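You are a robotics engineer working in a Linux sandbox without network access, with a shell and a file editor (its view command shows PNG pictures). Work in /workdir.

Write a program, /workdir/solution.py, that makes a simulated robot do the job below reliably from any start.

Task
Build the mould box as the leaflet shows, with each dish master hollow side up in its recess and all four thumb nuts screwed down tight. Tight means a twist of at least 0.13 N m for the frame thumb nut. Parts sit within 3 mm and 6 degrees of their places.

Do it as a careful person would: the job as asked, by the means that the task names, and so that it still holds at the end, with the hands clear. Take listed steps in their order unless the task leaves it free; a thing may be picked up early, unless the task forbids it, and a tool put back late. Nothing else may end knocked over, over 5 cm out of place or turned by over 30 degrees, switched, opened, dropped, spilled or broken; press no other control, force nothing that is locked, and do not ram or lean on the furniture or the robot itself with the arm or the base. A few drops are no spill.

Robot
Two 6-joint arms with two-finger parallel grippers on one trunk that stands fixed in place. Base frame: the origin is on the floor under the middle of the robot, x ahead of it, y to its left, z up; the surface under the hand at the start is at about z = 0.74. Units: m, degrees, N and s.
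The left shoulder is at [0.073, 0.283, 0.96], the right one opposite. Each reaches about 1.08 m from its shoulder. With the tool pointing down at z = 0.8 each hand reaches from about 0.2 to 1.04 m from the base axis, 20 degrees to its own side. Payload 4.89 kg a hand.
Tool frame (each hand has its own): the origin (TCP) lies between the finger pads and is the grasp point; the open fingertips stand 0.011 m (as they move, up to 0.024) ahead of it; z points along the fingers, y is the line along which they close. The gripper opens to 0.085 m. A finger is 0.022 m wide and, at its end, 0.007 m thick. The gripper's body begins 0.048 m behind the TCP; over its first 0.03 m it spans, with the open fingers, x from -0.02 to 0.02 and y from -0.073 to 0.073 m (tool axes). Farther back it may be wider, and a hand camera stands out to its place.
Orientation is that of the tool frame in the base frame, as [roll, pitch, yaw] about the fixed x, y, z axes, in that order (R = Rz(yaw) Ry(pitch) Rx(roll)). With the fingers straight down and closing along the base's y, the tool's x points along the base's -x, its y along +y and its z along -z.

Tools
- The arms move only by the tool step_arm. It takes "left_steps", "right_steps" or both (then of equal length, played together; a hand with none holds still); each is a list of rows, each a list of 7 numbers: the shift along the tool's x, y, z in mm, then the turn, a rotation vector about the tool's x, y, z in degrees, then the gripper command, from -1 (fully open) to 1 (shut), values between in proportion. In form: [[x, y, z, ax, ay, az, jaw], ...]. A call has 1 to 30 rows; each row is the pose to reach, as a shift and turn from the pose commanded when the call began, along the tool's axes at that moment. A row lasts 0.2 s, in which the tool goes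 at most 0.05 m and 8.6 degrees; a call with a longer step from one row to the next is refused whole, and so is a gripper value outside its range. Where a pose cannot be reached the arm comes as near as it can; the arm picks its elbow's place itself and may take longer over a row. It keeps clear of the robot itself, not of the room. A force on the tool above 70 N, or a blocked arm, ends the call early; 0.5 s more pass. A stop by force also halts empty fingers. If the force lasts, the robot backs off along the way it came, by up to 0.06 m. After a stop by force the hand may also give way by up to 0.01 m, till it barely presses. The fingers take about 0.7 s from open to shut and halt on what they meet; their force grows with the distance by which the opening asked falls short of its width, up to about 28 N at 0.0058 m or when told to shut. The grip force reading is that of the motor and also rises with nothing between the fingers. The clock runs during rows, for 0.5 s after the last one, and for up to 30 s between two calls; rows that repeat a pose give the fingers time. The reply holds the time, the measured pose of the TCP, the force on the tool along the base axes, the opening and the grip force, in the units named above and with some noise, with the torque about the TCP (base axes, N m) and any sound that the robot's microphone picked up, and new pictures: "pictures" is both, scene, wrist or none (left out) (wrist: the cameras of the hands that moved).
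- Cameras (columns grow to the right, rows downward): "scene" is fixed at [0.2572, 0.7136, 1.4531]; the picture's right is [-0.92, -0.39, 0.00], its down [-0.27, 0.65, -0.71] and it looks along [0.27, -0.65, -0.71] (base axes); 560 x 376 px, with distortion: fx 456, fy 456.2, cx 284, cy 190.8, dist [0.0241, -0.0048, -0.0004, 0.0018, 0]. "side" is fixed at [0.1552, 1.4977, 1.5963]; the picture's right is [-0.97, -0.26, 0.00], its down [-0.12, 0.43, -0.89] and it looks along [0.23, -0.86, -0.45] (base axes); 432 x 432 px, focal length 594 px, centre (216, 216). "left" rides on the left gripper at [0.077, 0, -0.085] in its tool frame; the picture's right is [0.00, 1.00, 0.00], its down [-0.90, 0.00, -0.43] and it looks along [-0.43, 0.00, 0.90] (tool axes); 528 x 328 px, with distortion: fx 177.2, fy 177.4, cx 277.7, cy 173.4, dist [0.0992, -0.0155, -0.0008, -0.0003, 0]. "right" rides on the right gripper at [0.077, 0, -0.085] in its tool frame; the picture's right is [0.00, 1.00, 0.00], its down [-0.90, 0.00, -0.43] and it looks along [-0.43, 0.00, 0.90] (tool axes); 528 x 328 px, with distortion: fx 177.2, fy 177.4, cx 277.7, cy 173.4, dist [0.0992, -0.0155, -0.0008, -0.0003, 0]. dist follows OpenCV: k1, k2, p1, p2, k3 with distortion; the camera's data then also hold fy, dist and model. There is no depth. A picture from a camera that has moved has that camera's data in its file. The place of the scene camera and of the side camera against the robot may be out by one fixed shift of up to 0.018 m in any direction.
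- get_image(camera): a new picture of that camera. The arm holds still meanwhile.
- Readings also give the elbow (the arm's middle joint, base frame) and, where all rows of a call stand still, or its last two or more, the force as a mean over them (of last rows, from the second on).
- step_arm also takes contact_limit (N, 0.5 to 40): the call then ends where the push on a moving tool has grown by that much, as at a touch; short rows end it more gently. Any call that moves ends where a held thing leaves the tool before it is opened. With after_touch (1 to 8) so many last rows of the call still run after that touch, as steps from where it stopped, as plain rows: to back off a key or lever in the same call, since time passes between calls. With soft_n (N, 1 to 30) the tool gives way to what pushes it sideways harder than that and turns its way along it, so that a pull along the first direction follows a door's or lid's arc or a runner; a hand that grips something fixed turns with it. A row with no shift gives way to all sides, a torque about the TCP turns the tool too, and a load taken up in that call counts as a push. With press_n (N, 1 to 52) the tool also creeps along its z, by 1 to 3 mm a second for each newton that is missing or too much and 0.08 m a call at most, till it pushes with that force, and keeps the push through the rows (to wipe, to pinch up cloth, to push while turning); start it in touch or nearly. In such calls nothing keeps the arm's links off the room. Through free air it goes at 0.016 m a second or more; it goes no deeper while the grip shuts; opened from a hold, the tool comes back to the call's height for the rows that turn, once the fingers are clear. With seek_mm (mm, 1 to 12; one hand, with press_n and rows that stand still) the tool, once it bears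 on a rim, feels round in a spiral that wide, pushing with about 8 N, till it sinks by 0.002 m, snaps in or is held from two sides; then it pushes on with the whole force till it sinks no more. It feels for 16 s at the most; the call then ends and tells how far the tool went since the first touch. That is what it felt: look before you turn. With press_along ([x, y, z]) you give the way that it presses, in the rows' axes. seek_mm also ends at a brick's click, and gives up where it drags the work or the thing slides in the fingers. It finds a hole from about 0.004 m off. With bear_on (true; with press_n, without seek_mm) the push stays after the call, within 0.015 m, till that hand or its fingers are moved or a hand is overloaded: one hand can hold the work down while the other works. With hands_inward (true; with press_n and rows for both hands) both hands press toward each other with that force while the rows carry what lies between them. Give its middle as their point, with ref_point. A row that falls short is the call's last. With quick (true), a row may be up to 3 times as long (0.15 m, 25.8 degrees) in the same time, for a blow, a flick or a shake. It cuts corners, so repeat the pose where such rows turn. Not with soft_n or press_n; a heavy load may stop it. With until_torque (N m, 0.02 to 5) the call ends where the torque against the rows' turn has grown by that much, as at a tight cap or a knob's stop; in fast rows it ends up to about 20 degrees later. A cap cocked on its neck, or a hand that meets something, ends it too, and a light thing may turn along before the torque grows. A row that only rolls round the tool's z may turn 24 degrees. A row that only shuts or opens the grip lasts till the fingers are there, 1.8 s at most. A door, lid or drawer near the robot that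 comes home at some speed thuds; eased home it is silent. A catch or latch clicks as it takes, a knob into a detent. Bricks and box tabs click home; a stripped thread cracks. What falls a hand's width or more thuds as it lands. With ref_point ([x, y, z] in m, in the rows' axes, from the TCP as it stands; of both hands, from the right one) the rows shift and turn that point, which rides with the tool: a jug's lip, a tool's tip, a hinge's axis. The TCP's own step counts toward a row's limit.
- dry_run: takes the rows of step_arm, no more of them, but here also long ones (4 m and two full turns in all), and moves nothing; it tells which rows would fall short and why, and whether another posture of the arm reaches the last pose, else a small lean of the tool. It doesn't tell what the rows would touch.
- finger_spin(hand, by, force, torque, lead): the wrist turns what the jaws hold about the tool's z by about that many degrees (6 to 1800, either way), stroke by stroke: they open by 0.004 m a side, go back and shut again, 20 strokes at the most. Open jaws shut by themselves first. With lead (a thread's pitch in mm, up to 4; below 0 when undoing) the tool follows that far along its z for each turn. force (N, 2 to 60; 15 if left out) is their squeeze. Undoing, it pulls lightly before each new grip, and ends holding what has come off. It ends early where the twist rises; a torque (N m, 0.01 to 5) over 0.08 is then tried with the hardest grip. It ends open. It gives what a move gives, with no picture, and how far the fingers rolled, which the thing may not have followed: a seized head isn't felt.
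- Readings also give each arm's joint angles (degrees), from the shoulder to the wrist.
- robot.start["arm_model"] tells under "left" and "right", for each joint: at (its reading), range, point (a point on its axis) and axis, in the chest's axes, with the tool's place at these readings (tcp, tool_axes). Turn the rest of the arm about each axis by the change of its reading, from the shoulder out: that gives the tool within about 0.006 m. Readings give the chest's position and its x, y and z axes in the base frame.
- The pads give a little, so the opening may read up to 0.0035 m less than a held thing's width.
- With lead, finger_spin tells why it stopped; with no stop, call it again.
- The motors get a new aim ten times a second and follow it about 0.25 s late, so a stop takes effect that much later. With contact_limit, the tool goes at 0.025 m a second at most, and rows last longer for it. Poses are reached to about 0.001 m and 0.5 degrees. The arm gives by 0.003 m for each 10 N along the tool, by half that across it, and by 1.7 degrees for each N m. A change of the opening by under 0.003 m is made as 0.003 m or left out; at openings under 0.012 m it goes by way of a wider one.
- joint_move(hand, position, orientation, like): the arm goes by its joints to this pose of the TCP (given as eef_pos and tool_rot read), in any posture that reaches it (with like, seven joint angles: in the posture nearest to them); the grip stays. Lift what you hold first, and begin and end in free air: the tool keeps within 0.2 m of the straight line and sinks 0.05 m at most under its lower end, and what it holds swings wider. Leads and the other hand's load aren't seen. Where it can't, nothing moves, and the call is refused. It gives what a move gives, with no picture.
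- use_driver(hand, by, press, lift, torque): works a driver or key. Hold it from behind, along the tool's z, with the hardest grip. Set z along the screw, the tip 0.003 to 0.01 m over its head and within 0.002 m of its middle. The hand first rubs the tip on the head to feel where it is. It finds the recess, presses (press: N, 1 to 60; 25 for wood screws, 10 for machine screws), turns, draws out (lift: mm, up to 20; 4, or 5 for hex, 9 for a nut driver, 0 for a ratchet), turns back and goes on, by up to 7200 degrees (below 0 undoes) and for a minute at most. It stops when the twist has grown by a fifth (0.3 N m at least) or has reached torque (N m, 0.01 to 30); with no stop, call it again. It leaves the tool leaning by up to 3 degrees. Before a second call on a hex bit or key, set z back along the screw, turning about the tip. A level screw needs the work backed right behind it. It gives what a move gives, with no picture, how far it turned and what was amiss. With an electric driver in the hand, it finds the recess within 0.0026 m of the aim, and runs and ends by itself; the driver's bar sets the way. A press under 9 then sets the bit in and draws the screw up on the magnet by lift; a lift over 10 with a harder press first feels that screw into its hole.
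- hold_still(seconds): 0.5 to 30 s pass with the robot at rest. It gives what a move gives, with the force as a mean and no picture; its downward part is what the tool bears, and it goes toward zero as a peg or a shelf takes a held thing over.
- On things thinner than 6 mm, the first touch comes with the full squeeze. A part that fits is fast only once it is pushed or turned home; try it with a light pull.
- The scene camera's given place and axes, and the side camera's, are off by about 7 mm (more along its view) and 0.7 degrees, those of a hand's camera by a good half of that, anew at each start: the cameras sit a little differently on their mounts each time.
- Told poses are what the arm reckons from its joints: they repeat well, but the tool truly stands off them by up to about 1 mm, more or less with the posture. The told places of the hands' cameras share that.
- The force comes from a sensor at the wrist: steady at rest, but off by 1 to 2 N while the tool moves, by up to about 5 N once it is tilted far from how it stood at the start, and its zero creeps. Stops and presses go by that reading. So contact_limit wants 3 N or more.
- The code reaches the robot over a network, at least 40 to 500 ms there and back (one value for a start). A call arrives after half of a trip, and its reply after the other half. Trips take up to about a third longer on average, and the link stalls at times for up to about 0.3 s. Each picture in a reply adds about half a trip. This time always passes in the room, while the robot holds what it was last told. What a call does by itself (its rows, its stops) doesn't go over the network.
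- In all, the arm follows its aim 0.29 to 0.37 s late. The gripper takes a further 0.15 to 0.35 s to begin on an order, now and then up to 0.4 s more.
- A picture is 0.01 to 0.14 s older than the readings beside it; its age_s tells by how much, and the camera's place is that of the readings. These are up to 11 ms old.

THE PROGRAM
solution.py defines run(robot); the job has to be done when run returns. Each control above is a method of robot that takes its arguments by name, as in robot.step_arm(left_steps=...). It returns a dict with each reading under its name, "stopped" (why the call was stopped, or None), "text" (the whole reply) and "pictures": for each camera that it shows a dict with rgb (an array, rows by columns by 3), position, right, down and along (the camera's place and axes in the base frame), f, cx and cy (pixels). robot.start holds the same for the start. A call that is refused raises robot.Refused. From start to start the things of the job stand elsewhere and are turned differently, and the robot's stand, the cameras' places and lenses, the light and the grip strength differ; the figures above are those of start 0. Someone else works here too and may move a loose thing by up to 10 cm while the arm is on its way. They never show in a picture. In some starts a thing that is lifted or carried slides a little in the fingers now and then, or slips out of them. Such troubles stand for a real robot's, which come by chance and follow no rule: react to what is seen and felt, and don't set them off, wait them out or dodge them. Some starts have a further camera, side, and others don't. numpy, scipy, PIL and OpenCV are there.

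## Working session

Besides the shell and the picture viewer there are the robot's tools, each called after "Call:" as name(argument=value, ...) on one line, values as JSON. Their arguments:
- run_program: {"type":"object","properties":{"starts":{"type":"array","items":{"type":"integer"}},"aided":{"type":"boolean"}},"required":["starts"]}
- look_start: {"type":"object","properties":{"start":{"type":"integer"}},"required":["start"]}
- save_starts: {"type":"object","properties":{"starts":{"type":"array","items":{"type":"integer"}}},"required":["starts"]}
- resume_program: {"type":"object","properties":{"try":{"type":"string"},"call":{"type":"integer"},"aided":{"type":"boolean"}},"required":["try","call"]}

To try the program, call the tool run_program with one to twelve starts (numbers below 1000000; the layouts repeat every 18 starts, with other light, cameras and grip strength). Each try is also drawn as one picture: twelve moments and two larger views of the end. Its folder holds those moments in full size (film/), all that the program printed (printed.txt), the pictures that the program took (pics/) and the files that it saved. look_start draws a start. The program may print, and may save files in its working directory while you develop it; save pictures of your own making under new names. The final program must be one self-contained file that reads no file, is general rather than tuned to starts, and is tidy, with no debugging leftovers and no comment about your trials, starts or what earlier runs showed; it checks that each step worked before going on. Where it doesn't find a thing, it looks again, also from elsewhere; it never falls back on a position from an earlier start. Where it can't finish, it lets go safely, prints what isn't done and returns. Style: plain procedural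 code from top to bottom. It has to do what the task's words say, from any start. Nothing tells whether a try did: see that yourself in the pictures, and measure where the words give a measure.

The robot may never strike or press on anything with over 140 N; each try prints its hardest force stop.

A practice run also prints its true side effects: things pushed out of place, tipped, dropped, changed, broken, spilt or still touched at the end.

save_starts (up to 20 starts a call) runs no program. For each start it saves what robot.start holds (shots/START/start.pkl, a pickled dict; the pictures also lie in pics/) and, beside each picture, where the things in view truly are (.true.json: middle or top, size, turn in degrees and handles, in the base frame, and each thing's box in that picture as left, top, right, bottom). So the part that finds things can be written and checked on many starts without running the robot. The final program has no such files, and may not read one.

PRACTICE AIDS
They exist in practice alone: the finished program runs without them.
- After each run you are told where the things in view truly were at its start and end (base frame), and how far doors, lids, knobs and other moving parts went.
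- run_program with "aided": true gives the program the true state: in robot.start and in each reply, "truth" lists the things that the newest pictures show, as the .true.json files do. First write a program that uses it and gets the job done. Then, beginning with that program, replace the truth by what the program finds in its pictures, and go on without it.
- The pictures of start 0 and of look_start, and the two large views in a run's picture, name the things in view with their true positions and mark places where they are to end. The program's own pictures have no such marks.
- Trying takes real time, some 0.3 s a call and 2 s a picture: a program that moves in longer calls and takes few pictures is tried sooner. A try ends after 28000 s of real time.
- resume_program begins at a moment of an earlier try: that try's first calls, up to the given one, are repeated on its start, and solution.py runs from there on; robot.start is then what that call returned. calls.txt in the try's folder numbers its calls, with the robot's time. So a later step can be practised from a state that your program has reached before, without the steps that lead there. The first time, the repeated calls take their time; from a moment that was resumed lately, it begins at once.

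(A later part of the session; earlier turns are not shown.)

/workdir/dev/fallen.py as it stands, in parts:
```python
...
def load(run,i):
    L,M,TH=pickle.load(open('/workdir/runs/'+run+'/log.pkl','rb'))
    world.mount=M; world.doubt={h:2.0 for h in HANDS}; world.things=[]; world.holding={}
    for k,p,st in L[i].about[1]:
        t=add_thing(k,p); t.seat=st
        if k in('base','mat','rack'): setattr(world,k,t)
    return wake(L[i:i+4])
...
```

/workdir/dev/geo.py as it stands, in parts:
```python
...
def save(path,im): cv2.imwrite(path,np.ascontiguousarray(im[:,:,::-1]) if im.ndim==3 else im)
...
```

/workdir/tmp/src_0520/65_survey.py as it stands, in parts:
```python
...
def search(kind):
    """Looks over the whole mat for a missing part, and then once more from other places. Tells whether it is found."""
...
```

```bash
cd /workdir; for s in 0 8; do echo "== $s"; grep -v "  hold\|    base\|seated\|insert" runs/033_start$s/notes.txt | sed -n '/DROP/,$p' | head -42 | cut -c1-160; done
```

```text
== 0
  124 #70 DROP orange divider 6 17 16 [ 541.2 -200.1  913.2]
  124 #70 TROUBLE dropped on purpose 
  133 #78   ABOUT 27 [ 541.2 -200.1  913.2]
  133 #78   FOUND orange divider (array([547.4, -20.8, 772.5]), 'tilt 180') 0.80
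  133 #78 STEP orange divider
  133 #78 PUSH orange divider [-75.4 259.9   9.1] tilt 180
  160 #87 PUSHED [ -1.3 -47.    0. ]
  160 #87 TROUBLE the orange divider cannot be gripped where it lies 
  173 #96   ABOUT 31 [546.1 -67.8 772.5]
  173 #96   FOUND orange divider (array([544.7, -58.8, 772.6]), 'tilt 180') 0.81
  173 #96 STEP orange divider
  173 #96 PUSH orange divider [-77.4 221.9   9.2] tilt 180
  201 #105 PUSHED [ -1.5 -47.    0. ]
  201 #105 TROUBLE the orange divider cannot be gripped where it lies 
  214 #114   ABOUT 35 [ 543.1 -105.8  772.6]
  214 #114   FOUND orange divider (array([544.3, -96.1, 778.5]), 'tilt 12') 0.60
  214 #114 SEARCH
  233 #122   ABOUT 39 [ 528.6 -264.1  749.2]
  233 #122   FOUND orange divider (array([543.1, -96.5, 772.6]), 'tilt 180') 0.79
  233 #122 STEP orange divider
  233 #122 PUSH orange divider [-78.4 184.2   9.2] tilt 180
  233 #122 PUSHED [0. 0. 0.]
  233 #122 TROUBLE the orange divider cannot be gripped where it lies 
  254 #130   ABOUT 43 [543.1 -96.5 772.6]
  254 #130   FOUND orange divider (array([542.5, -96.5, 772.6]), 'tilt 180') 0.81
  254 #130 STEP orange divider
  254 #130 PUSH orange divider [-79.  184.2   9.2] tilt 180
  254 #130 PUSHED [0. 0. 0.]
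  254 #130 TROUBLE the orange divider cannot be gripped where it lies 
  276 #138   ABOUT 47 [542.5 -96.5 772.6]
  276 #138   FOUND orange divider (array([542.8, -96.7, 772.2]), 'tilt 180') 0.81
  276 #138 STEP orange divider
  276 #138 PUSH orange divider [-78.8 184.    8.8] tilt 180
  276 #138 PUSHED [0. 0. 0.]
  276 #138 TROUBLE the orange divider cannot be gripped where it lies 
  297 #146   ABOUT 51 [542.8 -96.7 772.2]
  297 #146   FOUND orange divider (array([544.1, -96.7, 778.5]), 'tilt 170') 0.60
  297 #146 SEARCH
  315 #154   ABOUT 55 [ 528.6 -264.1  749.2]
  315 #154   FOUND orange divider (array([543.1, -96.4, 772.6]), 'tilt 180') 0.78
  315 #154 STEP orange divider
  315 #154 PUSH orange divider [-78.5 184.3   9.2] tilt 180
== 8
  148 #68 DROP orange divider 7 17 38 [ 575.8 -241.2  912.7]
  148 #68 TROUBLE dropped on purpose 
  162 #76   ABOUT 27 [ 575.8 -241.2  912.7]
  162 #76   FOUND orange divider (array([ 577.4, -218.6,  781.8]), 'tilt 7') 0.79
  162 #76 STEP orange divider
  162 #76 PUSH orange divider [-37.9  91.2  18.5] tilt 7
  162 #76 PUSHED [0. 0. 0.]
  162 #76 TROUBLE the orange divider cannot be gripped where it lies 
  188 #84   ABOUT 31 [ 577.4 -218.6  781.8]
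  188 #84   FOUND orange divider (array([ 577.5, -218.4,  782.1]), 'tilt 7') 0.80
  188 #84 STEP orange divider
  188 #84 PUSH orange divider [-37.9  91.4  18.8] tilt 7
  188 #84 PUSHED [0. 0. 0.]
  188 #84 TROUBLE the orange divider cannot be gripped where it lies 
  214 #92   ABOUT 35 [ 577.5 -218.4  782.1]
  214 #92   FOUND orange divider (array([ 577.6, -218.4,  781.7]), 'tilt 7') 0.80
  214 #92 STEP orange divider
  214 #92 PUSH orange divider [-37.8  91.3  18.4] tilt 7
  214 #92 PUSHED [0. 0. 0.]
  214 #92 TROUBLE the orange divider cannot be gripped where it lies 
  239 #100   ABOUT 39 [ 577.6 -218.4  781.7]
  239 #100   FOUND orange divider (array([ 577.4, -218.6,  782.6]), 'tilt 7') 0.79
  239 #100 STEP orange divider
  239 #100 PUSH orange divider [-37.9  91.2  19.3] tilt 7
  239 #100 PUSHED [0. 0. 0.]
  239 #100 TROUBLE the orange divider cannot be gripped where it lies 
  265 #108   ABOUT 43 [ 577.4 -218.6  782.6]
  265 #108   FOUND orange divider (array([ 577.4, -218.5,  782.4]), 'tilt 7') 0.80
  265 #108 STEP orange divider
  265 #108 PUSH orange divider [-37.9  91.3  19.1] tilt 7
  265 #108 PUSHED [0. 0. 0.]
  265 #108 TROUBLE the orange divider cannot be gripped where it lies 
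  290 #116   ABOUT 47 [ 577.4 -218.5  782.4]
  290 #116   FOUND orange divider (array([ 577.5, -218.3,  781.8]), 'tilt 7') 0.78
  290 #116 STEP orange divider
  290 #116 PUSH orange divider [-37.9  91.4  18.5] tilt 7
  290 #116 PUSHED [0. 0. 0.]
  290 #116 TROUBLE the orange divider cannot be gripped where it lies 
  314 #124   ABOUT 51 [ 577.5 -218.3  781.8]
  314 #124   FOUND orange divider (array([ 577.5, -218.4,  781.8]), 'tilt 8') 0.80
  314 #124 STEP orange divider
  314 #124 PUSH orange divider [-37.9  91.4  18.6] tilt 8
```

```bash
cd /workdir; for s in 1 7 14; do echo "== $s"; n=$(grep -n DROP runs/033_start$s/notes.txt | tail -1 | cut -d: -f1); tail -n +$n runs/033_start$s/notes.txt | grep -v "  hold\|    base\|seated\|insert" | head -32 | cut -c1-160; done
```

```text
== 1
  986 #508 DROP wall 3 28 38 [ 830.2 -366.2  915.1]
  986 #508 TROUBLE dropped on purpose 
  998 #516   ABOUT 125 [ 830.2 -366.2  915.1]
  998 #516   FOUND wall (array([ 622.3, -118.7,  798.8]), 'tilt 155') 0.55
  998 #516 SEARCH
 1020 #524   ABOUT 129 [ 539.5 -363.1  749. ]
 1020 #524   FOUND wall (array([ 620.6, -141.6,  809.5]), 'tilt 23') 0.46
 1042 #532   ABOUT 133 [ 719.5 -365.1  748.9]
 1042 #532   FOUND wall (array([ 620.6, -135.2,  805.8]), 'tilt 23') 0.48
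 1064 #540   ABOUT 137 [ 721.5 -185.1  749.1]
 1064 #540   FOUND wall (array([718.2, -45.3, 826.4]), 'tilt 97') 0.42
 1086 #548   ABOUT 141 [ 541.5 -183.1  749.2]
 1086 #548   FOUND wall (array([ 429.4, -152.5,  740.8]), 'tilt 93') 0.56
 1111 #557   ABOUT 145 [544.   36.8 749.4]
 1111 #557   FOUND wall (array([819.4, 174.9, 781.4]), 'tilt 137') 0.54
 1129 #562     left hand out of reach, approached as far as the arm can row 3 (row 3: joint 3 at its end (1 is at the shoulder); short by 0.024 m and 4.0 degree
 1133 #565   ABOUT 149 [724.   34.8 749.3]
 1133 #565   FOUND wall (array([ 722.1, -272.2,  790.8]), 'tilt 51') 0.79
 1133 #565 STEP wall
 1156 #572   refit wall view 154 [ 719.6 -266.9  788.4] tilt 51 moved [-2.5  5.2 -2.4] 0.41
 1163 #576   refit wall view 155 [ 720.7 -266.5  788.4] tilt 51 moved [1.  0.4 0. ] 0.45
 1175 #581   missed [-1.7 -2.9 -0.9] w 0.0
 1180 #584 TROUBLE the grip missed the wall 
 1180 #584 STEP wall
 1194 #590   refit wall view 157 [ 720.1 -264.5  788.3] tilt 51 moved [-0.6  2.  -0. ] 0.35
 1194 #590 TROUBLE the wall is not where it was 
 1210 #598   ABOUT 158 [ 720.7 -266.5  788.4]
 1210 #598   FOUND wall (array([712.3, -51.9, 829.6]), 'tilt 85') 0.48
 1210 #598 SEARCH
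 1232 #606   ABOUT 162 [ 539.5 -363.1  749. ]
 1232 #606   FOUND wall (array([ 427.6, -257.7,  736.1]), 'tilt 84') 0.55
 1254 #614   ABOUT 166 [ 719.5 -365.1  748.9]
== 7
  737 #469 DROP wall 4 15 14 [ 542.6 -398.6  915.3]
  737 #469 TROUBLE dropped on purpose 
  749 #477   ABOUT 118 [ 542.6 -398.6  915.3]
  749 #477   FOUND wall (array([ 546.4, -378.7,  788.6]), 'tilt 180') 0.86
  749 #477 STEP wall
  765 #483   refit wall view 123 [ 546.3 -378.7  788.5] tilt 0 moved [-0. -0. -0.] 0.89
  772 #489   gripped 124 [ 0.2 -0.1 -0. ] seeming [ 0.4 -0.8  0.9] 0.79
  774 #490 plan wall right cost 15 open 22 width 6.0 grip 31 heading 85 lean 1 -> heading 85 [447.  -84.  794.9]
  811 #515   placed [ 0.4 -0.  -0.   0.   0.  -0.2] 0.81 [-0.7 -1.1  0.7] w 85.3
  811 #515 STEP wall
  811 #515 PUSH wall [190.1  42.2 -15.8] tilt 78
  850 #523 PUSHED [  -9.9 -111.6    0. ]
  850 #523 TROUBLE the wall cannot be gripped where it lies 
  861 #531   ABOUT 129 [ 637.  -459.7  746.9]
  861 #531   FOUND wall (array([ 648.8, -391.8,  742.2]), 'tilt 85') 0.73
  861 #531 STEP wall
  861 #531 PUSH wall [196.   -1.1 -20.4] tilt 85
  861 #531 PUSHED [0. 0. 0.]
  861 #531 TROUBLE the wall cannot be gripped where it lies 
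  887 #539   ABOUT 133 [ 648.8 -391.8  742.2]
  887 #539   FOUND wall (array([ 662.5, -239.4,  747.5]), 'tilt 90') 0.53
  887 #539 SEARCH
  906 #547   ABOUT 137 [ 365.5 -347.9  748. ]
  906 #547   FOUND wall (array([434.8, -84.6, 814.7]), 'tilt 11') 0.55
  926 #555   ABOUT 141 [ 544.8 -364.3  748. ]
  926 #555   FOUND wall (array([ 648.7, -392.2,  741.7]), 'tilt 87') 0.73
  926 #555 STEP wall
  926 #555 PUSH wall [195.9  -1.5 -20.9] tilt 87
  926 #555 PUSHED [0. 0. 0.]
  926 #555 TROUBLE the wall cannot be gripped where it lies 
  954 #563   ABOUT 145 [ 648.7 -392.2  741.7]
  954 #563   FOUND wall (array([ 648.9, -391.9,  741.8]), 'tilt 86') 0.73
== 14
  946 #499 DROP wall 3 20 3 [ 653.7 -240.   914.8]
  946 #499 TROUBLE dropped on purpose 
  960 #507   ABOUT 122 [ 653.7 -240.   914.8]
  960 #507   FOUND wall (array([ 627.3, -220.9,  767.4]), 'tilt 91') 0.86
  960 #507 STEP wall
  984 #514   refit wall view 127 [ 712.2 -222.7  775.9] tilt 23 moved [-0.5  1.4 -0. ] 0.70
  992 #519   missed [-6.5 -0.5  4. ] w 11.2
  998 #522 TROUBLE the grip missed the wall 
  998 #522 STEP wall
 1009 #528   refit wall view 129 [ 713.8 -222.1  775.9] tilt 23 moved [ 1.6  0.6 -0. ] 0.69
 1018 #533   missed [-10.4  -0.4   3.1] w 12.0
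 1023 #536 TROUBLE the grip missed the wall 
 1023 #536 STEP wall
 1036 #543   refit wall view 131 [ 713.3 -219.5  774.7] tilt 23 moved [-0.6  2.6 -1.2] 0.69
 1044 #550   missed [-10.3  -0.3   4.1] w 12.4
 1050 #553 TROUBLE the grip missed the wall 
 1050 #553 STEP wall
 1062 #560   refit wall view 133 [ 713.6 -222.6  775.9] tilt 23 moved [ 0.4 -3.   1.2] 0.64
 1071 #565   missed [-9.1  0.2  2.8] w 11.6
 1076 #568 TROUBLE the grip missed the wall 
 1076 #568 STEP wall
 1094 #576   refit wall view 135 [ 713.3 -222.8  777.1] tilt 23 moved [-0.3 -0.2  1.2] 0.72
 1102 #581   missed [-10.1   0.    2.3] w 12.4
 1107 #584 TROUBLE the grip missed the wall 
 1107 #584 STEP wall
 1120 #591   refit wall view 137 [ 712.8 -221.9  775.9] tilt 23 moved [-0.5  0.9 -1.2] 0.66
 1129 #598   missed [-11.4  -0.6   3.7] w 12.8
 1134 #601 TROUBLE the grip missed the wall 
 1134 #601 STEP wall
 1152 #610   refit wall view 139 [ 712.9 -219.7  775.9] tilt 23 moved [ 0.1  2.2 -0. ] 0.67
 1161 #617   missed [-11.1   0.6   4.6] w 12.8
 1167 #620 TROUBLE the grip missed the wall 
```

```bash
cd /workdir; cat > tmp/w5.py <<'E'
import sys,pickle,numpy as np,cv2
from PIL import Image
ims=[]
for a in sys.argv[1:]:
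    run,idx=a.split(':'); V=pickle.load(open('runs/'+run+'/log.pkl','rb'))[0]
    for i in idx.split(','):
        b=np.uint8(V[int(i)].rgb).copy(); cv2.putText(b,run[4:]+' '+i,(5,20),0,0.6,(255,0,0),2); ims.append(b)
ims+=[0*ims[0]]*(-len(ims)%3)
Image.fromarray(np.vstack([np.hstack(ims[k:k+3]) for k in range(0,len(ims),3)])).save('tmp/a.png')
E
python3 tmp/w5.py 033_start0:28,36,38 033_start8:27,28,30 033_start1:125,126,127 033_start7:129,131,132 033_start14:123,125,127
```

```text
(no output)
```

View /workdir/tmp/a.png

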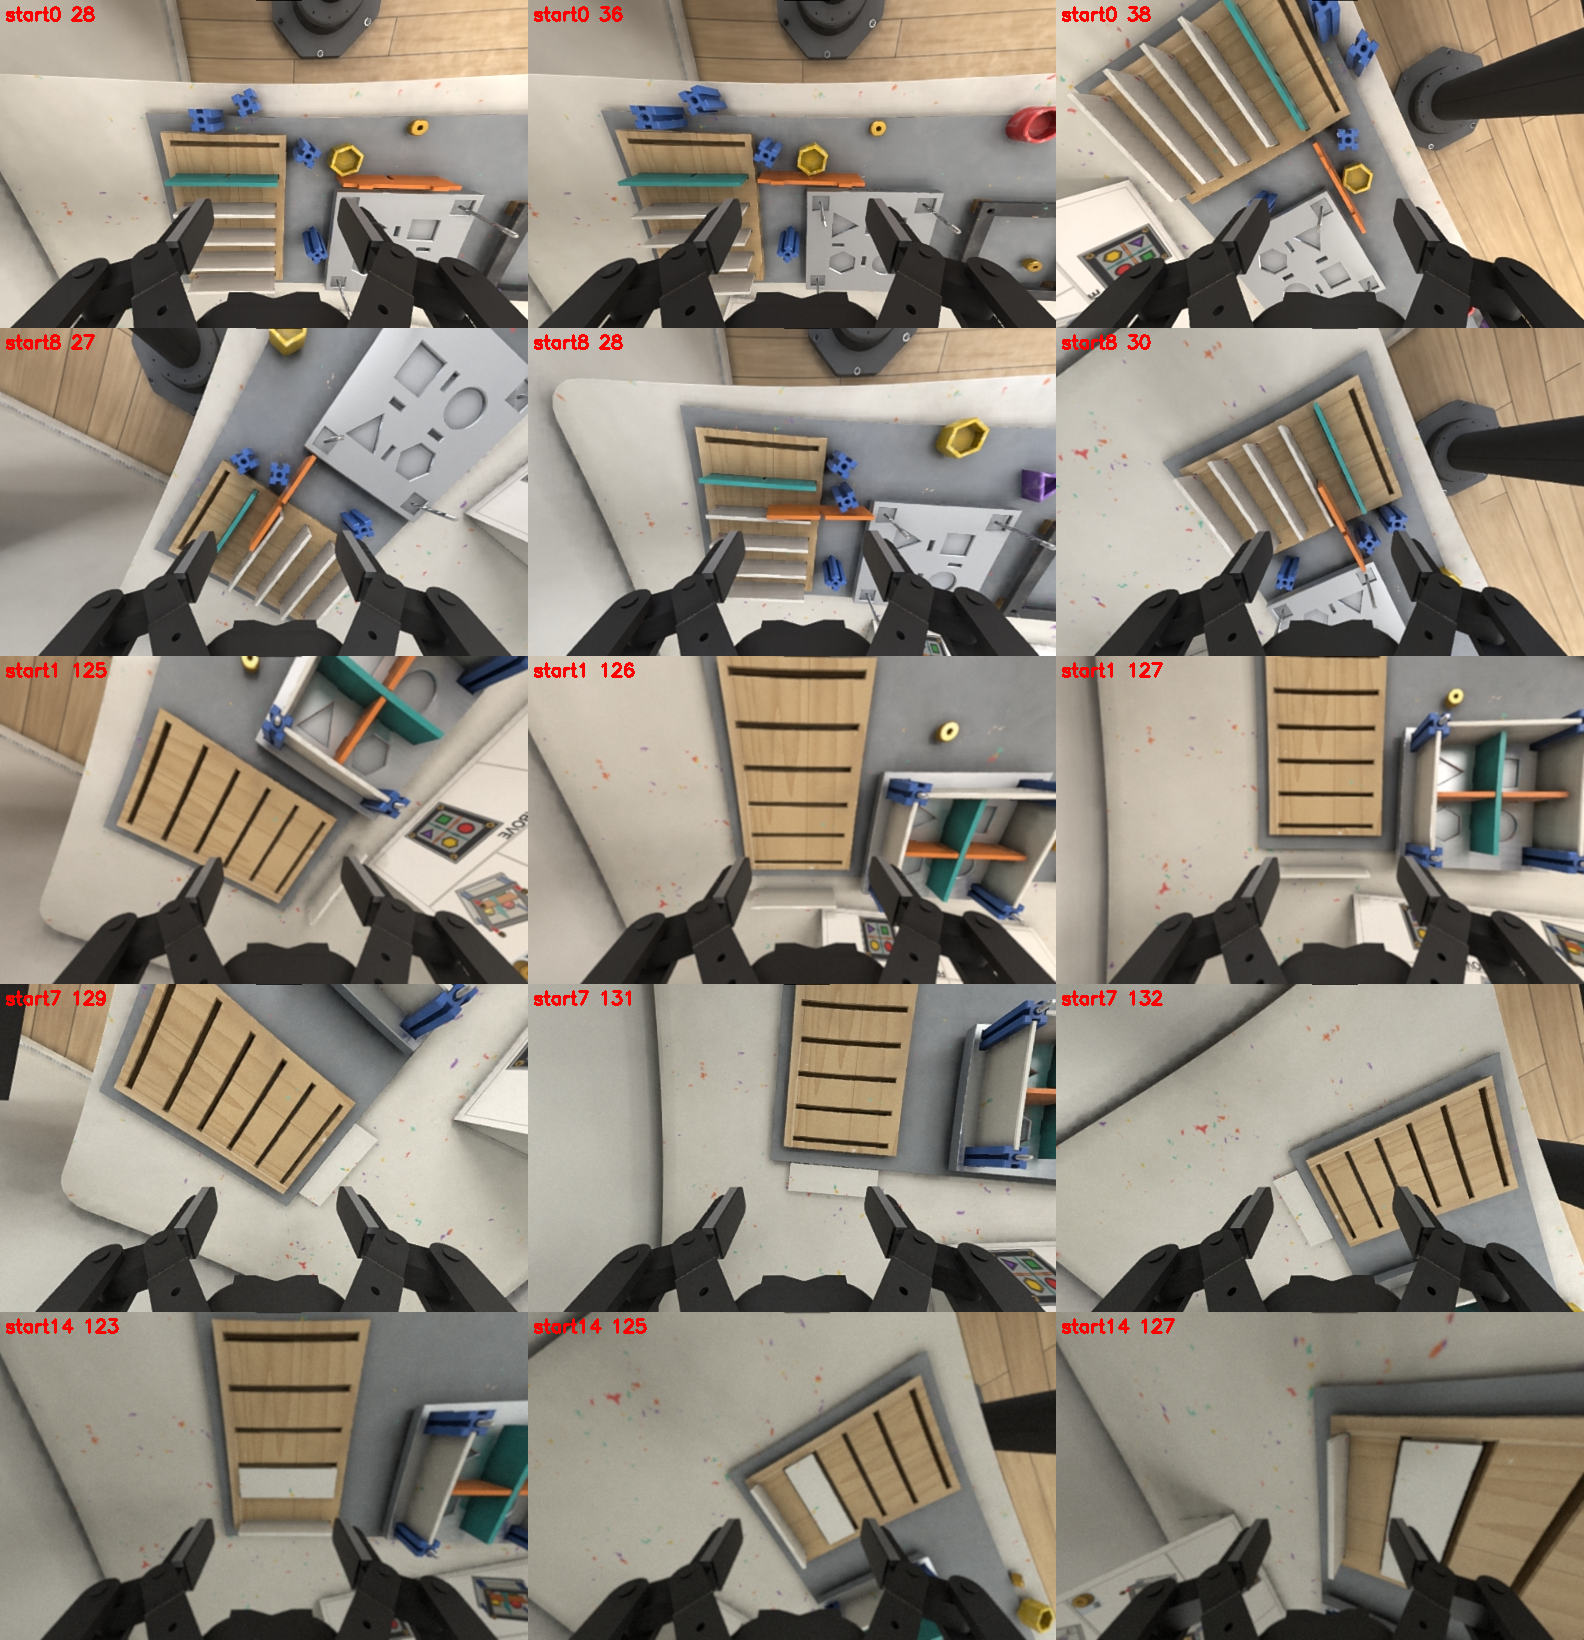

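```bash
cd /workdir; f() { grep -v "  hold\|    base\|seated\|insert" runs/033_start$1/notes.txt | cut -c1-170; }; echo == 14; f 14 | grep -B8 -A12 "tilt 23" | head -24; echo == 11; f 11 | grep -B14 -A26 "70 N\|force" | head -75
```

```text
== 14
  791 #413   placed [ 0.1  0.8  1.6 -0.1 -1.4 -0.1] 0.90 [ 0.  -0.9  1.1] w 85.2
  791 #413 STEP wall
  803 #420   refit wall view 106 [ 702.9 -220.1  773.7] tilt 0 moved [-0.1  1.8 -0. ] 0.88
  812 #428   gripped 107 [ 0.9  0.1 -0. ] seeming [ 0.6 -0.9  0.2] 0.66
  814 #429 plan wall right cost 16 open 22 width 6.0 grip 30 heading 90 lean 0 -> heading 90 [541.1  63.6 795.3]
  819 #432 DROP wall 2 21 0 [ 702.8 -241.   885.8]
  819 #432 TROUBLE dropped on purpose 
  835 #440   ABOUT 108 [ 702.8 -241.   885.8]
  835 #440   FOUND wall (array([ 712.7, -224.1,  775.9]), 'tilt 23') 0.73
  835 #440 STEP wall
  859 #447   refit wall view 113 [ 547.3 -220.2  775.1] tilt 2 moved [-0.4  0.7  0. ] 0.88
  868 #453   gripped 114 [-0.3 -0.5 -0. ] seeming [-0.3  0.1 -0.6] 0.78
  870 #454 plan wall left cost 14 open 22 width 6.0 grip 30 heading -90 lean 3 -> heading -0 [626.4 148.4 795.2]
  914 #480   placed [ 0.1  0.5 -0.   0.  -0.1 -0.2] 0.86 [-0.9  0.1  0.7] w 85.2
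  914 #480 STEP wall
  929 #487   refit wall view 120 [ 651.7 -219.5  773.2] tilt 2 moved [-0.5  3.3 -0. ] 0.72
  939 #495   gripped 121 [ 1.5  0.2 -0. ] seeming [ 0.6 -2.2 -0.2] 0.77
  941 #496 plan wall right cost 17 open 22 width 6.0 grip 30 heading 90 lean 2 -> heading 90 [541.   63.8 795.3]
  946 #499     heard thud
  946 #499 DROP wall 3 20 3 [ 653.7 -240.   914.8]
  946 #499 TROUBLE dropped on purpose 
  960 #507   ABOUT 122 [ 653.7 -240.   914.8]
  960 #507   FOUND wall (array([ 627.3, -220.9,  767.4]), 'tilt 91') 0.86
  960 #507 STEP wall
== 11
 1340 #726   ABOUT 181 [ 673.7 -314.2  767.7]
 1340 #726   FOUND wall (array([ 648.8, -310.1,  767.4]), 'tilt 91') 0.84
 1340 #726 STEP wall
 1359 #732   refit wall view 186 [ 649.5 -310.   767.4] tilt 89 moved [0.6 0.2 0. ] 0.85
 1369 #737    stop: stopped in row 1 (right hand): the held thing left the tool; the commanded pose is now the measured one
 1369 #737   missed [ 0.5 -0.4 -0.2] w 0.0
 1374 #740 TROUBLE the grip missed the wall 
 1374 #740 STEP wall
 1386 #746   refit wall view 188 [ 649.5 -310.5  767.4] tilt 89 moved [ 0.  -0.5  0. ] 0.17
 1386 #746 TROUBLE the wall is not where it was 
 1401 #754   ABOUT 189 [ 649.5 -310.   767.4]
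 1401 #754   FOUND wall (array([ 626.2, -307.1,  767.9]), 'tilt 89') 0.84
 1401 #754 STEP wall
 1418 #760   refit wall view 194 [ 626.7 -307.   767.9] tilt 89 moved [0.4 0.  0. ] 0.82
 1428 #765    stop: stopped in row 1 (right hand): the force on the tool passed its limit at 70 N (the readings are from after the stop); the commanded pose is now the me
 1428 #765   missed [-0.4  0.2  0. ] w 16.8
 1433 #768 TROUBLE the grip missed the wall 
 1433 #768 STEP wall
 1446 #774   refit wall view 196 [ 627.6 -305.9  767.9] tilt 89 moved [ 0.9  1.1 -0. ] 0.33
 1446 #774 TROUBLE the wall is not where it was 
 1462 #782   ABOUT 197 [ 626.7 -307.   767.9]
 1462 #782   FOUND wall (array([ 651.3, -308.5,  767.4]), 'tilt 89') 0.83
 1462 #782 STEP wall
 1480 #788   refit wall view 202 [ 651.5 -308.5  767.4] tilt 89 moved [ 0.2  0.  -0. ] 0.83
 1492 #793    stop: stopped in row 1 (right hand): the force on the tool passed its limit at 70 N (the readings are from after the stop); the commanded pose is now the me
 1492 #793   missed [ 0.1 -0.5 -1.2] w 0.0
 1497 #796 TROUBLE the grip missed the wall 
 1497 #796 STEP wall
 1509 #802   refit wall view 204 [ 652.4 -309.7  767.4] tilt 89 moved [ 0.9 -1.1  0. ] 0.17
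 1509 #802 TROUBLE the wall is not where it was 
 1525 #810   ABOUT 205 [ 651.5 -308.5  767.4]
 1525 #810   FOUND wall (array([ 629.8, -308.8,  767.7]), 'tilt 91') 0.85
 1525 #810 STEP wall
 1543 #816   refit wall view 210 [ 630.5 -308.6  767.7] tilt 89 moved [ 0.7  0.1 -0. ] 0.80
 1553 #821   missed [ 0.9 -0.8  9.4] w 0.0
 1559 #824 TROUBLE the grip missed the wall 
 1559 #824 STEP wall
 1570 #830   refit wall view 212 [ 631.1 -309.8  767.7] tilt 89 moved [ 0.6 -1.1 -0. ] 0.33
 1570 #830 TROUBLE the wall is not where it was 
 1585 #838   ABOUT 213 [ 630.5 -308.6  767.7]
 1585 #838   FOUND wall (array([ 623.6, -309.5,  767.7]), 'tilt 90') 0.87
 1585 #838 STEP wall
 1604 #844   refit wall view 218 [ 624.1 -309.4  767.7] tilt 90 moved [ 0.6  0.1 -0. ] 0.79
 1614 #849    stop: stopped in row 1 (right hand): the held thing left the tool; the commanded pose is now the measured one
 1614 #849   missed [-0.2 -1.2  1.3] w 0.0
 1619 #852 TROUBLE the grip missed the wall 
 1619 #852 STEP wall
 1630 #858   refit wall view 220 [ 624.5 -307.7  770.7] tilt 90 moved [0.3 1.7 3. ] 0.36
 1630 #858 TROUBLE the wall is not where it was 
 1646 #866   ABOUT 221 [ 624.1 -309.4  767.7]
 1646 #866   FOUND wall (array([ 656.3, -309.7,  767.2]), 'tilt 90') 0.83
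```

```bash
cd /workdir; f() { grep -v "  hold\|    base\|seated\|insert\|STEP\|ABOUT\|placed" runs/033_start$1/notes.txt | cut -c1-150; }; echo == 3; f 3 | sed -n '/DROP orange/,/refit post/p' | head -60;  f 3 | grep -B8 -A12 "missed the wall"
```

```text
== 3
  125 #68 DROP orange divider 6 17 10 [ 536.2 -196.3  913.8]
  125 #68 TROUBLE dropped on purpose 
  137 #76   FOUND orange divider (array([ 517.7, -169.9,  772.8]), 'tilt 94') 0.78
  155 #83   refit orange divider view 32 [ 517.8 -169.6  772.8] tilt 94 moved [0.1 0.3 0. ] 0.82
  162 #89   gripped 33 [-0.3 -0.4 -0. ] seeming [ 0.  -0.6  0.7] 0.71
  164 #90 relay orange divider right cost 97 open 62.00 width 46.1 grip 20 heading 75 lean 5 -> heading 0 [480.   0. 950.]
  166 #91    stop: stopped in row 9 (right hand): the held thing left the tool; the commanded pose is now the measured one
  166 #91 TROUBLE the orange divider has slipped out of the fingers 
  177 #99   FOUND orange divider (array([ 505.9, -153.1,  771.3]), 'tilt 83') 0.79
  194 #106   refit orange divider view 39 [ 505.9 -153.5  771.5] tilt 83 moved [-0.  -0.3  0.2] 0.85
  202 #112   gripped 40 [ 0.1 -0.5  0. ] seeming [-0.2 -0.4  0.7] 0.76
  204 #113 relay orange divider right cost 106 open 62.00 width 46.1 grip 21 heading -116 lean 8 -> heading -0 [480.   0. 950.]
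  216 #118   gripped 41 [-0.4 -0.1 -0. ] seeming [-0.  -1.5 -0.4] 0.91
  239 #133   refit orange divider view 44 [551.3 193.8 771.6] tilt 0 moved [-0.5  0.3  0. ] 0.89
  249 #139   refit orange divider view 46 [551.5 193.3 771.6] tilt 0 moved [ 0.2 -0.4  0. ] 0.92
  256 #145   gripped 47 [-0. -0. -0.] seeming [ 0.8 -0.4  1.2] 0.89
  257 #146 plan orange divider left cost 9 open 22 width 6.0 grip 20 heading -0 lean 0 -> heading 90 [673.1  51.8 787.2]
  294 #171   refit teal divider view 53 [ 545.3 -232.3  772.6] tilt 0 moved [ 4.2 -0.2  0. ] 0.76
  301 #177   gripped 54 [ 1.  -0.3 -0. ] seeming [ 0.7 -1.4 -0.7] 0.73
  302 #178 plan teal divider right cost 6 open 22 width 6.0 grip 20 heading 89 lean 0 -> heading -1 [673.3  51.9 787.2]
  307 #181 DROP teal divider 7 18 30 [ 601.4 -176.8  912.6]
  307 #181 TROUBLE dropped on purpose 
  318 #189   FOUND teal divider (array([ 621. , -148.1,  767.4]), 'tilt 90') 0.79
  333 #195   refit teal divider view 60 [ 621.5 -148.4  767.4] tilt 90 moved [ 0.5 -0.3 -0. ] 0.81
  344 #200   missed [0.7 0.5 1.7] w 0.0
  348 #203 TROUBLE the grip missed the teal divider 
  362 #209   refit teal divider view 62 [ 623.3 -145.1  764.4] tilt 90 moved [ 1.8  3.3 -2.9] 0.53
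  372 #214   missed [ 0.4 -0.8 -0.2] w 0.0
  376 #217 TROUBLE the grip missed the teal divider 
  390 #223   refit teal divider view 64 [ 621.9 -144.6  767.4] tilt 90 moved [-1.4  0.5  3. ] 0.45
  401 #228   missed [-0.2 -1.   0.5] w 0.0
  405 #231 TROUBLE the grip missed the teal divider 
  419 #237   refit teal divider view 66 [ 620.7 -143.4  767.4] tilt 90 moved [-1.3  1.2  0. ] 0.49
  425 #241   refit teal divider view 67 [ 619.  -143.5  767.4] tilt 90 moved [-1.7 -0.2 -0. ] 0.83
  425 #241 PUSH teal divider [-1.4 90.7  3.9] tilt 90
  454 #249 PUSHED [-1.5 47.   0. ]
  454 #249 TROUBLE the teal divider cannot be gripped where it lies 
  464 #257   FOUND teal divider (array([ 618.1, -135.9,  767.8]), 'tilt 90') 0.77
  478 #263   refit teal divider view 73 [ 618.7 -136.3  767.8] tilt 90 moved [ 0.6 -0.3  0. ] 0.79
  486 #268    stop: stopped in row 1 (right hand): the held thing left the tool; the commanded pose is now the measured one
  486 #268   missed [-2.3 -0.6  8.2] w 18.3
  491 #271 TROUBLE the grip missed the teal divider 
  502 #277   refit teal divider view 75 [ 618.6 -136.   767.9] tilt 90 moved [-0.2  0.2  0. ] 0.59
  510 #283   gripped 76 [ 0.  -0.4 -0. ] seeming [ 0.1 -1.   0.6] 0.54
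  511 #284 relay teal divider right cost 100 open 56.00 width 40.5 grip 21 heading 93 lean 0 -> heading -0 [480.   0. 950.]
  524 #289   gripped 77 [0.6 0.  0. ] seeming [ 0.2 -0.2 -0.2] 0.67
  546 #304   refit teal divider view 80 [552.8 192.6 771.6] tilt 0 moved [ 0.6 -0.1  0. ] 0.90
  556 #310   refit teal divider view 82 [552.9 192.4 771.6] tilt 0 moved [ 0.1 -0.2  0. ] 0.92
  562 #316   gripped 83 [-0.2  0.  -0. ] seeming [ 0.5 -1.1  0.6] 0.88
  563 #317 plan teal divider left cost 0 open 22 width 6.0 grip 20 heading -0 lean 0 -> heading -1 [673.3  51.9 787.2]
  598 #340   refit post view 89 [ 452.2 -123.8  776.1] tilt 0 moved [ 0.2 -0.5 -0.1] 0.87
  998 #610 TROUBLE dropped on purpose 
 1010 #618   FOUND wall (array([ 738.1, -218.1,  788.5]), 'tilt 1') 0.79
 1026 #624   refit wall view 152 [ 738.4 -217.8  788.4] tilt 1 moved [ 0.3  0.3 -0.1] 0.91
 1033 #630   gripped 153 [-0.2 -0.1 -0. ] seeming [ 0.1 -1.  -0. ] 0.79
 1035 #631 plan wall right cost 27 open 22 width 6.0 grip 20 heading 82 lean 1 -> heading -0 [674.2 136.8 795.2]
 1081 #663   refit wall view 159 [ 616.6 -232.9  766.6] tilt 88 moved [ 1.  -0.1  0. ] 0.82
 1089 #668    stop: stopped in row 1 (right hand): the held thing left the tool; the commanded pose is now the measured one
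 1089 #668   missed [-1.3 -1.4  4.4] w 15.3
 1094 #671 TROUBLE the grip missed the wall 
 1104 #677   refit wall view 161 [ 616.  -232.2  763.6] tilt 88 moved [-0.7  0.7 -3. ] 0.46
 1104 #677 PUSH wall [-3.6  2.   0.2] tilt 88
 1104 #677 PUSHED [0. 0. 0.]
 1104 #677 TROUBLE the wall cannot be gripped where it lies 
 1124 #685   FOUND wall (array([ 580.8, -232.5,  766.8]), 'tilt 90') 0.85
 1140 #691   refit wall view 167 [ 580.8 -232.7  766.8] tilt 90 moved [ 0.  -0.2 -0. ] 0.85
 1148 #697   gripped 168 [-0.2 -0.2  0. ] seeming [-0.2  0.4 -0.4] 0.72
 1149 #698 relay wall right cost 96 open 66.00 width 50.0 grip 20 heading -89 lean 0 -> heading -0 [480.   0. 950.]
 1162 #703   gripped 169 [0.6 0.2 0. ] seeming [-0.  -0.6  0.7] 0.76
 1184 #718   refit wall view 172 [553.3 193.4 773.6] tilt 0 moved [0.5 0.1 0. ] 0.89
 1194 #726   refit wall view 174 [553.2 193.  773.6] tilt 0 moved [-0.1 -0.4  0. ] 0.93
 1200 #732   gripped 175 [ 0.2  0.  -0. ] seeming [ 0.1 -1.2  0.2] 0.74
```

```bash
cd /workdir; cat dev/fallen.py; python3 - <<'E'
import pickle,re,glob,numpy as np
V=pickle.load(open('runs/033_start7/log.pkl','rb'))[0]
print([t for t in V[130].truth if 'wall' in t['name']][-2:])
m={}
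for f in glob.glob('runs/02[4-9]*/notes.txt')+glob.glob('runs/03[02]*/notes.txt'):
    for l in open(f):
        r=re.search(r'refit (wall|orange divider|teal divider|frame) .* (\S+)$',l)
        if r: m.setdefault(r[1],[]).append(float(r[2]))
for k,v in m.items(): print(k,len(v),np.sort(v)[:12],np.median(v))
E
cat src/40_vision.py | sed -n '60,148p'
```

```text
exec(open('/workdir/dev/off.py').read())
def load(run,i):
    L,M,TH=pickle.load(open('/workdir/runs/'+run+'/log.pkl','rb'))
    world.mount=M; world.doubt={h:2.0 for h in HANDS}; world.things=[]; world.holding={}
    for k,p,st in L[i].about[1]:
        t=add_thing(k,p); t.seat=st
        if k in('base','mat','rack'): setattr(world,k,t)
    return wake(L[i:i+4])
def test(run,i,kind):
    global note
    V=load(run,i); N=[]
    note=lambda w,p,a,l,b: N.append((round(float(a*b[0]**.5),2),round(float(a),2),round(float(l[0]),2),p[:3,3]))
    t0=time.time(); pose,b=find_fallen(V,kind); dt=time.time()-t0
    T=[1000*np.array(t['centre']) for t in truth_of(V) if NAME.get(t['name'])==kind]
    if pose is None: return print(run,i,kind,None)
    e=min((pose[:3,3]-c for c in T),key=np.linalg.norm) if T else None
    N.sort(key=lambda n:-n[0])
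    print(run,i,kind,pose[:3,3],e,'tilt %.0f'%tilt_of(pose),'%.0fs'%dt,N[0][:3],[n[:3] for n in N if np.linalg.norm(n[3]-pose[:3,3])>8][:1],flush=True)
[{'name': 'wall panel', 'centre': [0.448, -0.084, 0.796], 'size': [0.153, 0.006, 0.05], 'yaw': -95.0, 'tilt': 0, 'foot_top_z': [0.771, 0.821]}, {'name': 'wall panel', 'centre': [0.648, -0.392, 0.743], 'size': [0.153, 0.006, 0.05], 'yaw': -95.0, 'tilt': 90, 'foot_top_z': [0.74, 0.746]}]
orange divider 42 [0.72 0.78 0.8  0.82 0.82 0.82 0.82 0.82 0.83 0.84 0.85 0.85] 0.89
teal divider 38 [0.8  0.81 0.82 0.83 0.84 0.85 0.86 0.86 0.86 0.86 0.87 0.87] 0.91
wall 136 [0.72 0.77 0.78 0.8  0.8  0.82 0.83 0.83 0.83 0.83 0.83 0.83] 0.9
frame 32 [0.6  0.61 0.63 0.63 0.66 0.72 0.74 0.74 0.75 0.75 0.75 0.76] 0.77
def visible_edges(view, shape, pose, others):
    """The shape's edge points in view: their numbers, pixels, directions across, and whether they stand alone."""
    edges, eye = moved_edges(pose, shape.edges), camera_of(view)[:3, 3]
    sight = eye - edges[:, :3]
    front, other_front = ((sight * edges[:, k:k + 3]).sum(1) > 0 for k in (6, 9))
    pixels = project(view, edges[:, :3])
    index = np.flatnonzero(np.where(edges[:, 12] > 0, front ^ other_front, front | other_front) & in_picture(view, pixels))
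    gripper = moved_solids(view.tool, gripper_solids(round(view.opening))[:8], world.doubt[view.hand])
    index = index[~hidden(edges[index, :3], eye, moved_solids(pose, shape.solids, -0.2) + gripper + list(others))]
    pixels = pixels[index]
    across = unit(project(view, edges[index, :3] + 0.1 * edges[index, 3:6]) - pixels)[:, ::-1] * (1, -1)
    alone = np.ones(len(index), bool)
    pairs = cKDTree(pixels).query_pairs(3.0, output_type="ndarray")
    for one, other in (pairs.T, pairs.T[::-1]):
        alone[one[abs(((pixels[other] - pixels[one]) * across[one]).sum(1)) > 0.9]] = False
    return index, pixels, across, alone


def match_edges(view, shape, pose, reach, others=()):
    """For each edge point in view, the nearest clear edge of the picture within reach (pixels)."""
    index, pixels, across, alone = visible_edges(view, shape, pose, others)
    offset, strength = np.zeros(len(index)), np.zeros(len(index))
    if len(index):
        steps = np.arange(-reach - 1.5, reach + 1.6, 0.5)
        line = pixels[:, None] + across[:, None] * steps[:, None]
        profile = sum(sample(view.rgb, line + side * across[:, None, ::-1] * (1, -1), cv2.INTER_CUBIC) for side in (-1, 0, 1)) / 3
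        slope = 2 * np.linalg.norm(ndimage.gaussian_filter1d(profile, 1.1, axis=1, order=1), axis=2)
        before, middle, after = slope[:, :-2], slope[:, 1:-1], slope[:, 2:]
        merit = np.sqrt(middle) * np.exp(-(steps[1:-1] / reach) ** 2) * (middle > before) * (middle >= after) * (abs(steps[1:-1]) <= reach)
        pick = np.arange(len(index)), merit.argmax(1)
        bend = np.minimum(before[pick] - 2 * middle[pick] + after[pick], -1e-6)
        offset = steps[1:-1][pick[1]] + (0.25 * (before[pick] - after[pick]) / bend).clip(-0.25, 0.25)
        strength = ((middle[pick] - 2.5) / 8).clip(0, 1) * (merit[pick] > 0)
    return SimpleNamespace(view=view, index=index, points=shape.edges[index, :3], pixels=pixels + across * offset[:, None],
                           across=across, offset=offset, strength=strength, weight=strength * np.where(alone, 1, 0.08))


def solve_pose(matches, pose, guess, slack, scale, mount_guess=None):
    """Brings the matched points onto their edges. Slack tells how far the pose may lie from the guess, axis by axis.
    With a guess for the camera's mount, that is corrected as well."""
    size = 6 if mount_guess is None else 12
    for _ in range(3):
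        firm = 1 / np.r_[slack, MOUNT_SLACK][:size] ** 2
        hand = matches[0].view.hand
        lead = difference(guess, pose) if size == 6 else np.r_[difference(guess, pose), difference(mount_guess, world.mount[hand])]
        normal, pull = np.diag(firm), firm * lead
        for match in matches:
            points = carry(pose, match.points)
            pixels = project(match.view, points)
            miss = ((match.pixels - pixels) * match.across).sum(1)
            gain = np.stack([((project(match.view, points + 0.1 * axis) - pixels) * match.across).sum(1) for axis in np.eye(3)], 1) / 0.1
            rows = np.c_[gain, np.radians(np.cross(points - pose[:3, 3], gain))]
            if size == 12:
                axes, eye = match.view.tool[:3, :3], camera_of(match.view)[:3, 3]
                rows = np.c_[rows, -gain @ axes, -np.radians(np.cross(points - eye, gain)) @ axes]
            weight = match.weight / (1 + (miss / scale) ** 2) * EDGE_TRUST
            normal, pull = normal + rows.T @ (rows * weight[:, None]), pull + rows.T @ (miss * weight)
        change = np.linalg.solve(normal, pull)
        pose = nudged(pose, change[:6])
        if size == 12:
            world.mount[hand] = nudged(world.mount[hand], change[6:])
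    return pose


def hits(match):
    return match.strength.clip(0, 0.5) * 2 * np.exp(-match.offset ** 2 / 1.5)


def support(matches):
    """The share of the edge points in view that lie on an edge of the picture."""
    return sum(hits(match).sum() for match in matches) / (sum(len(match.index) for match in matches) + 10)


def agreement(view, shape, pose, others=()):
    """Like support, but the edges across the picture count as much as those along it."""
    match = match_edges(view, shape, pose, 2, others)
    return np.mean([(hits(match) * share).sum() / (share.sum() + 1) for share in (match.across ** 2).T])


def fit(views, shape, guess, slack, reaches=(5, 3, 2, 1.5), others=()):
    """The pose of a shape near the guess that fits the views best, and its support."""
    pose = guess
    for reach in reaches:
        pose = solve_pose([match_edges(view, shape, pose, reach, others) for view in views], pose, guess, slack, reach / 3)
    return pose, support([match_edges(view, shape, pose, 2, others) for view in views])


def best_fit(views, shape, guesses, slack, reaches=(5, 3, 2, 1.5), others=()):
    return max((fit(views, shape, guess, slack, reaches, others) for guess in guesses), key=lambda pair: pair[1])
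```

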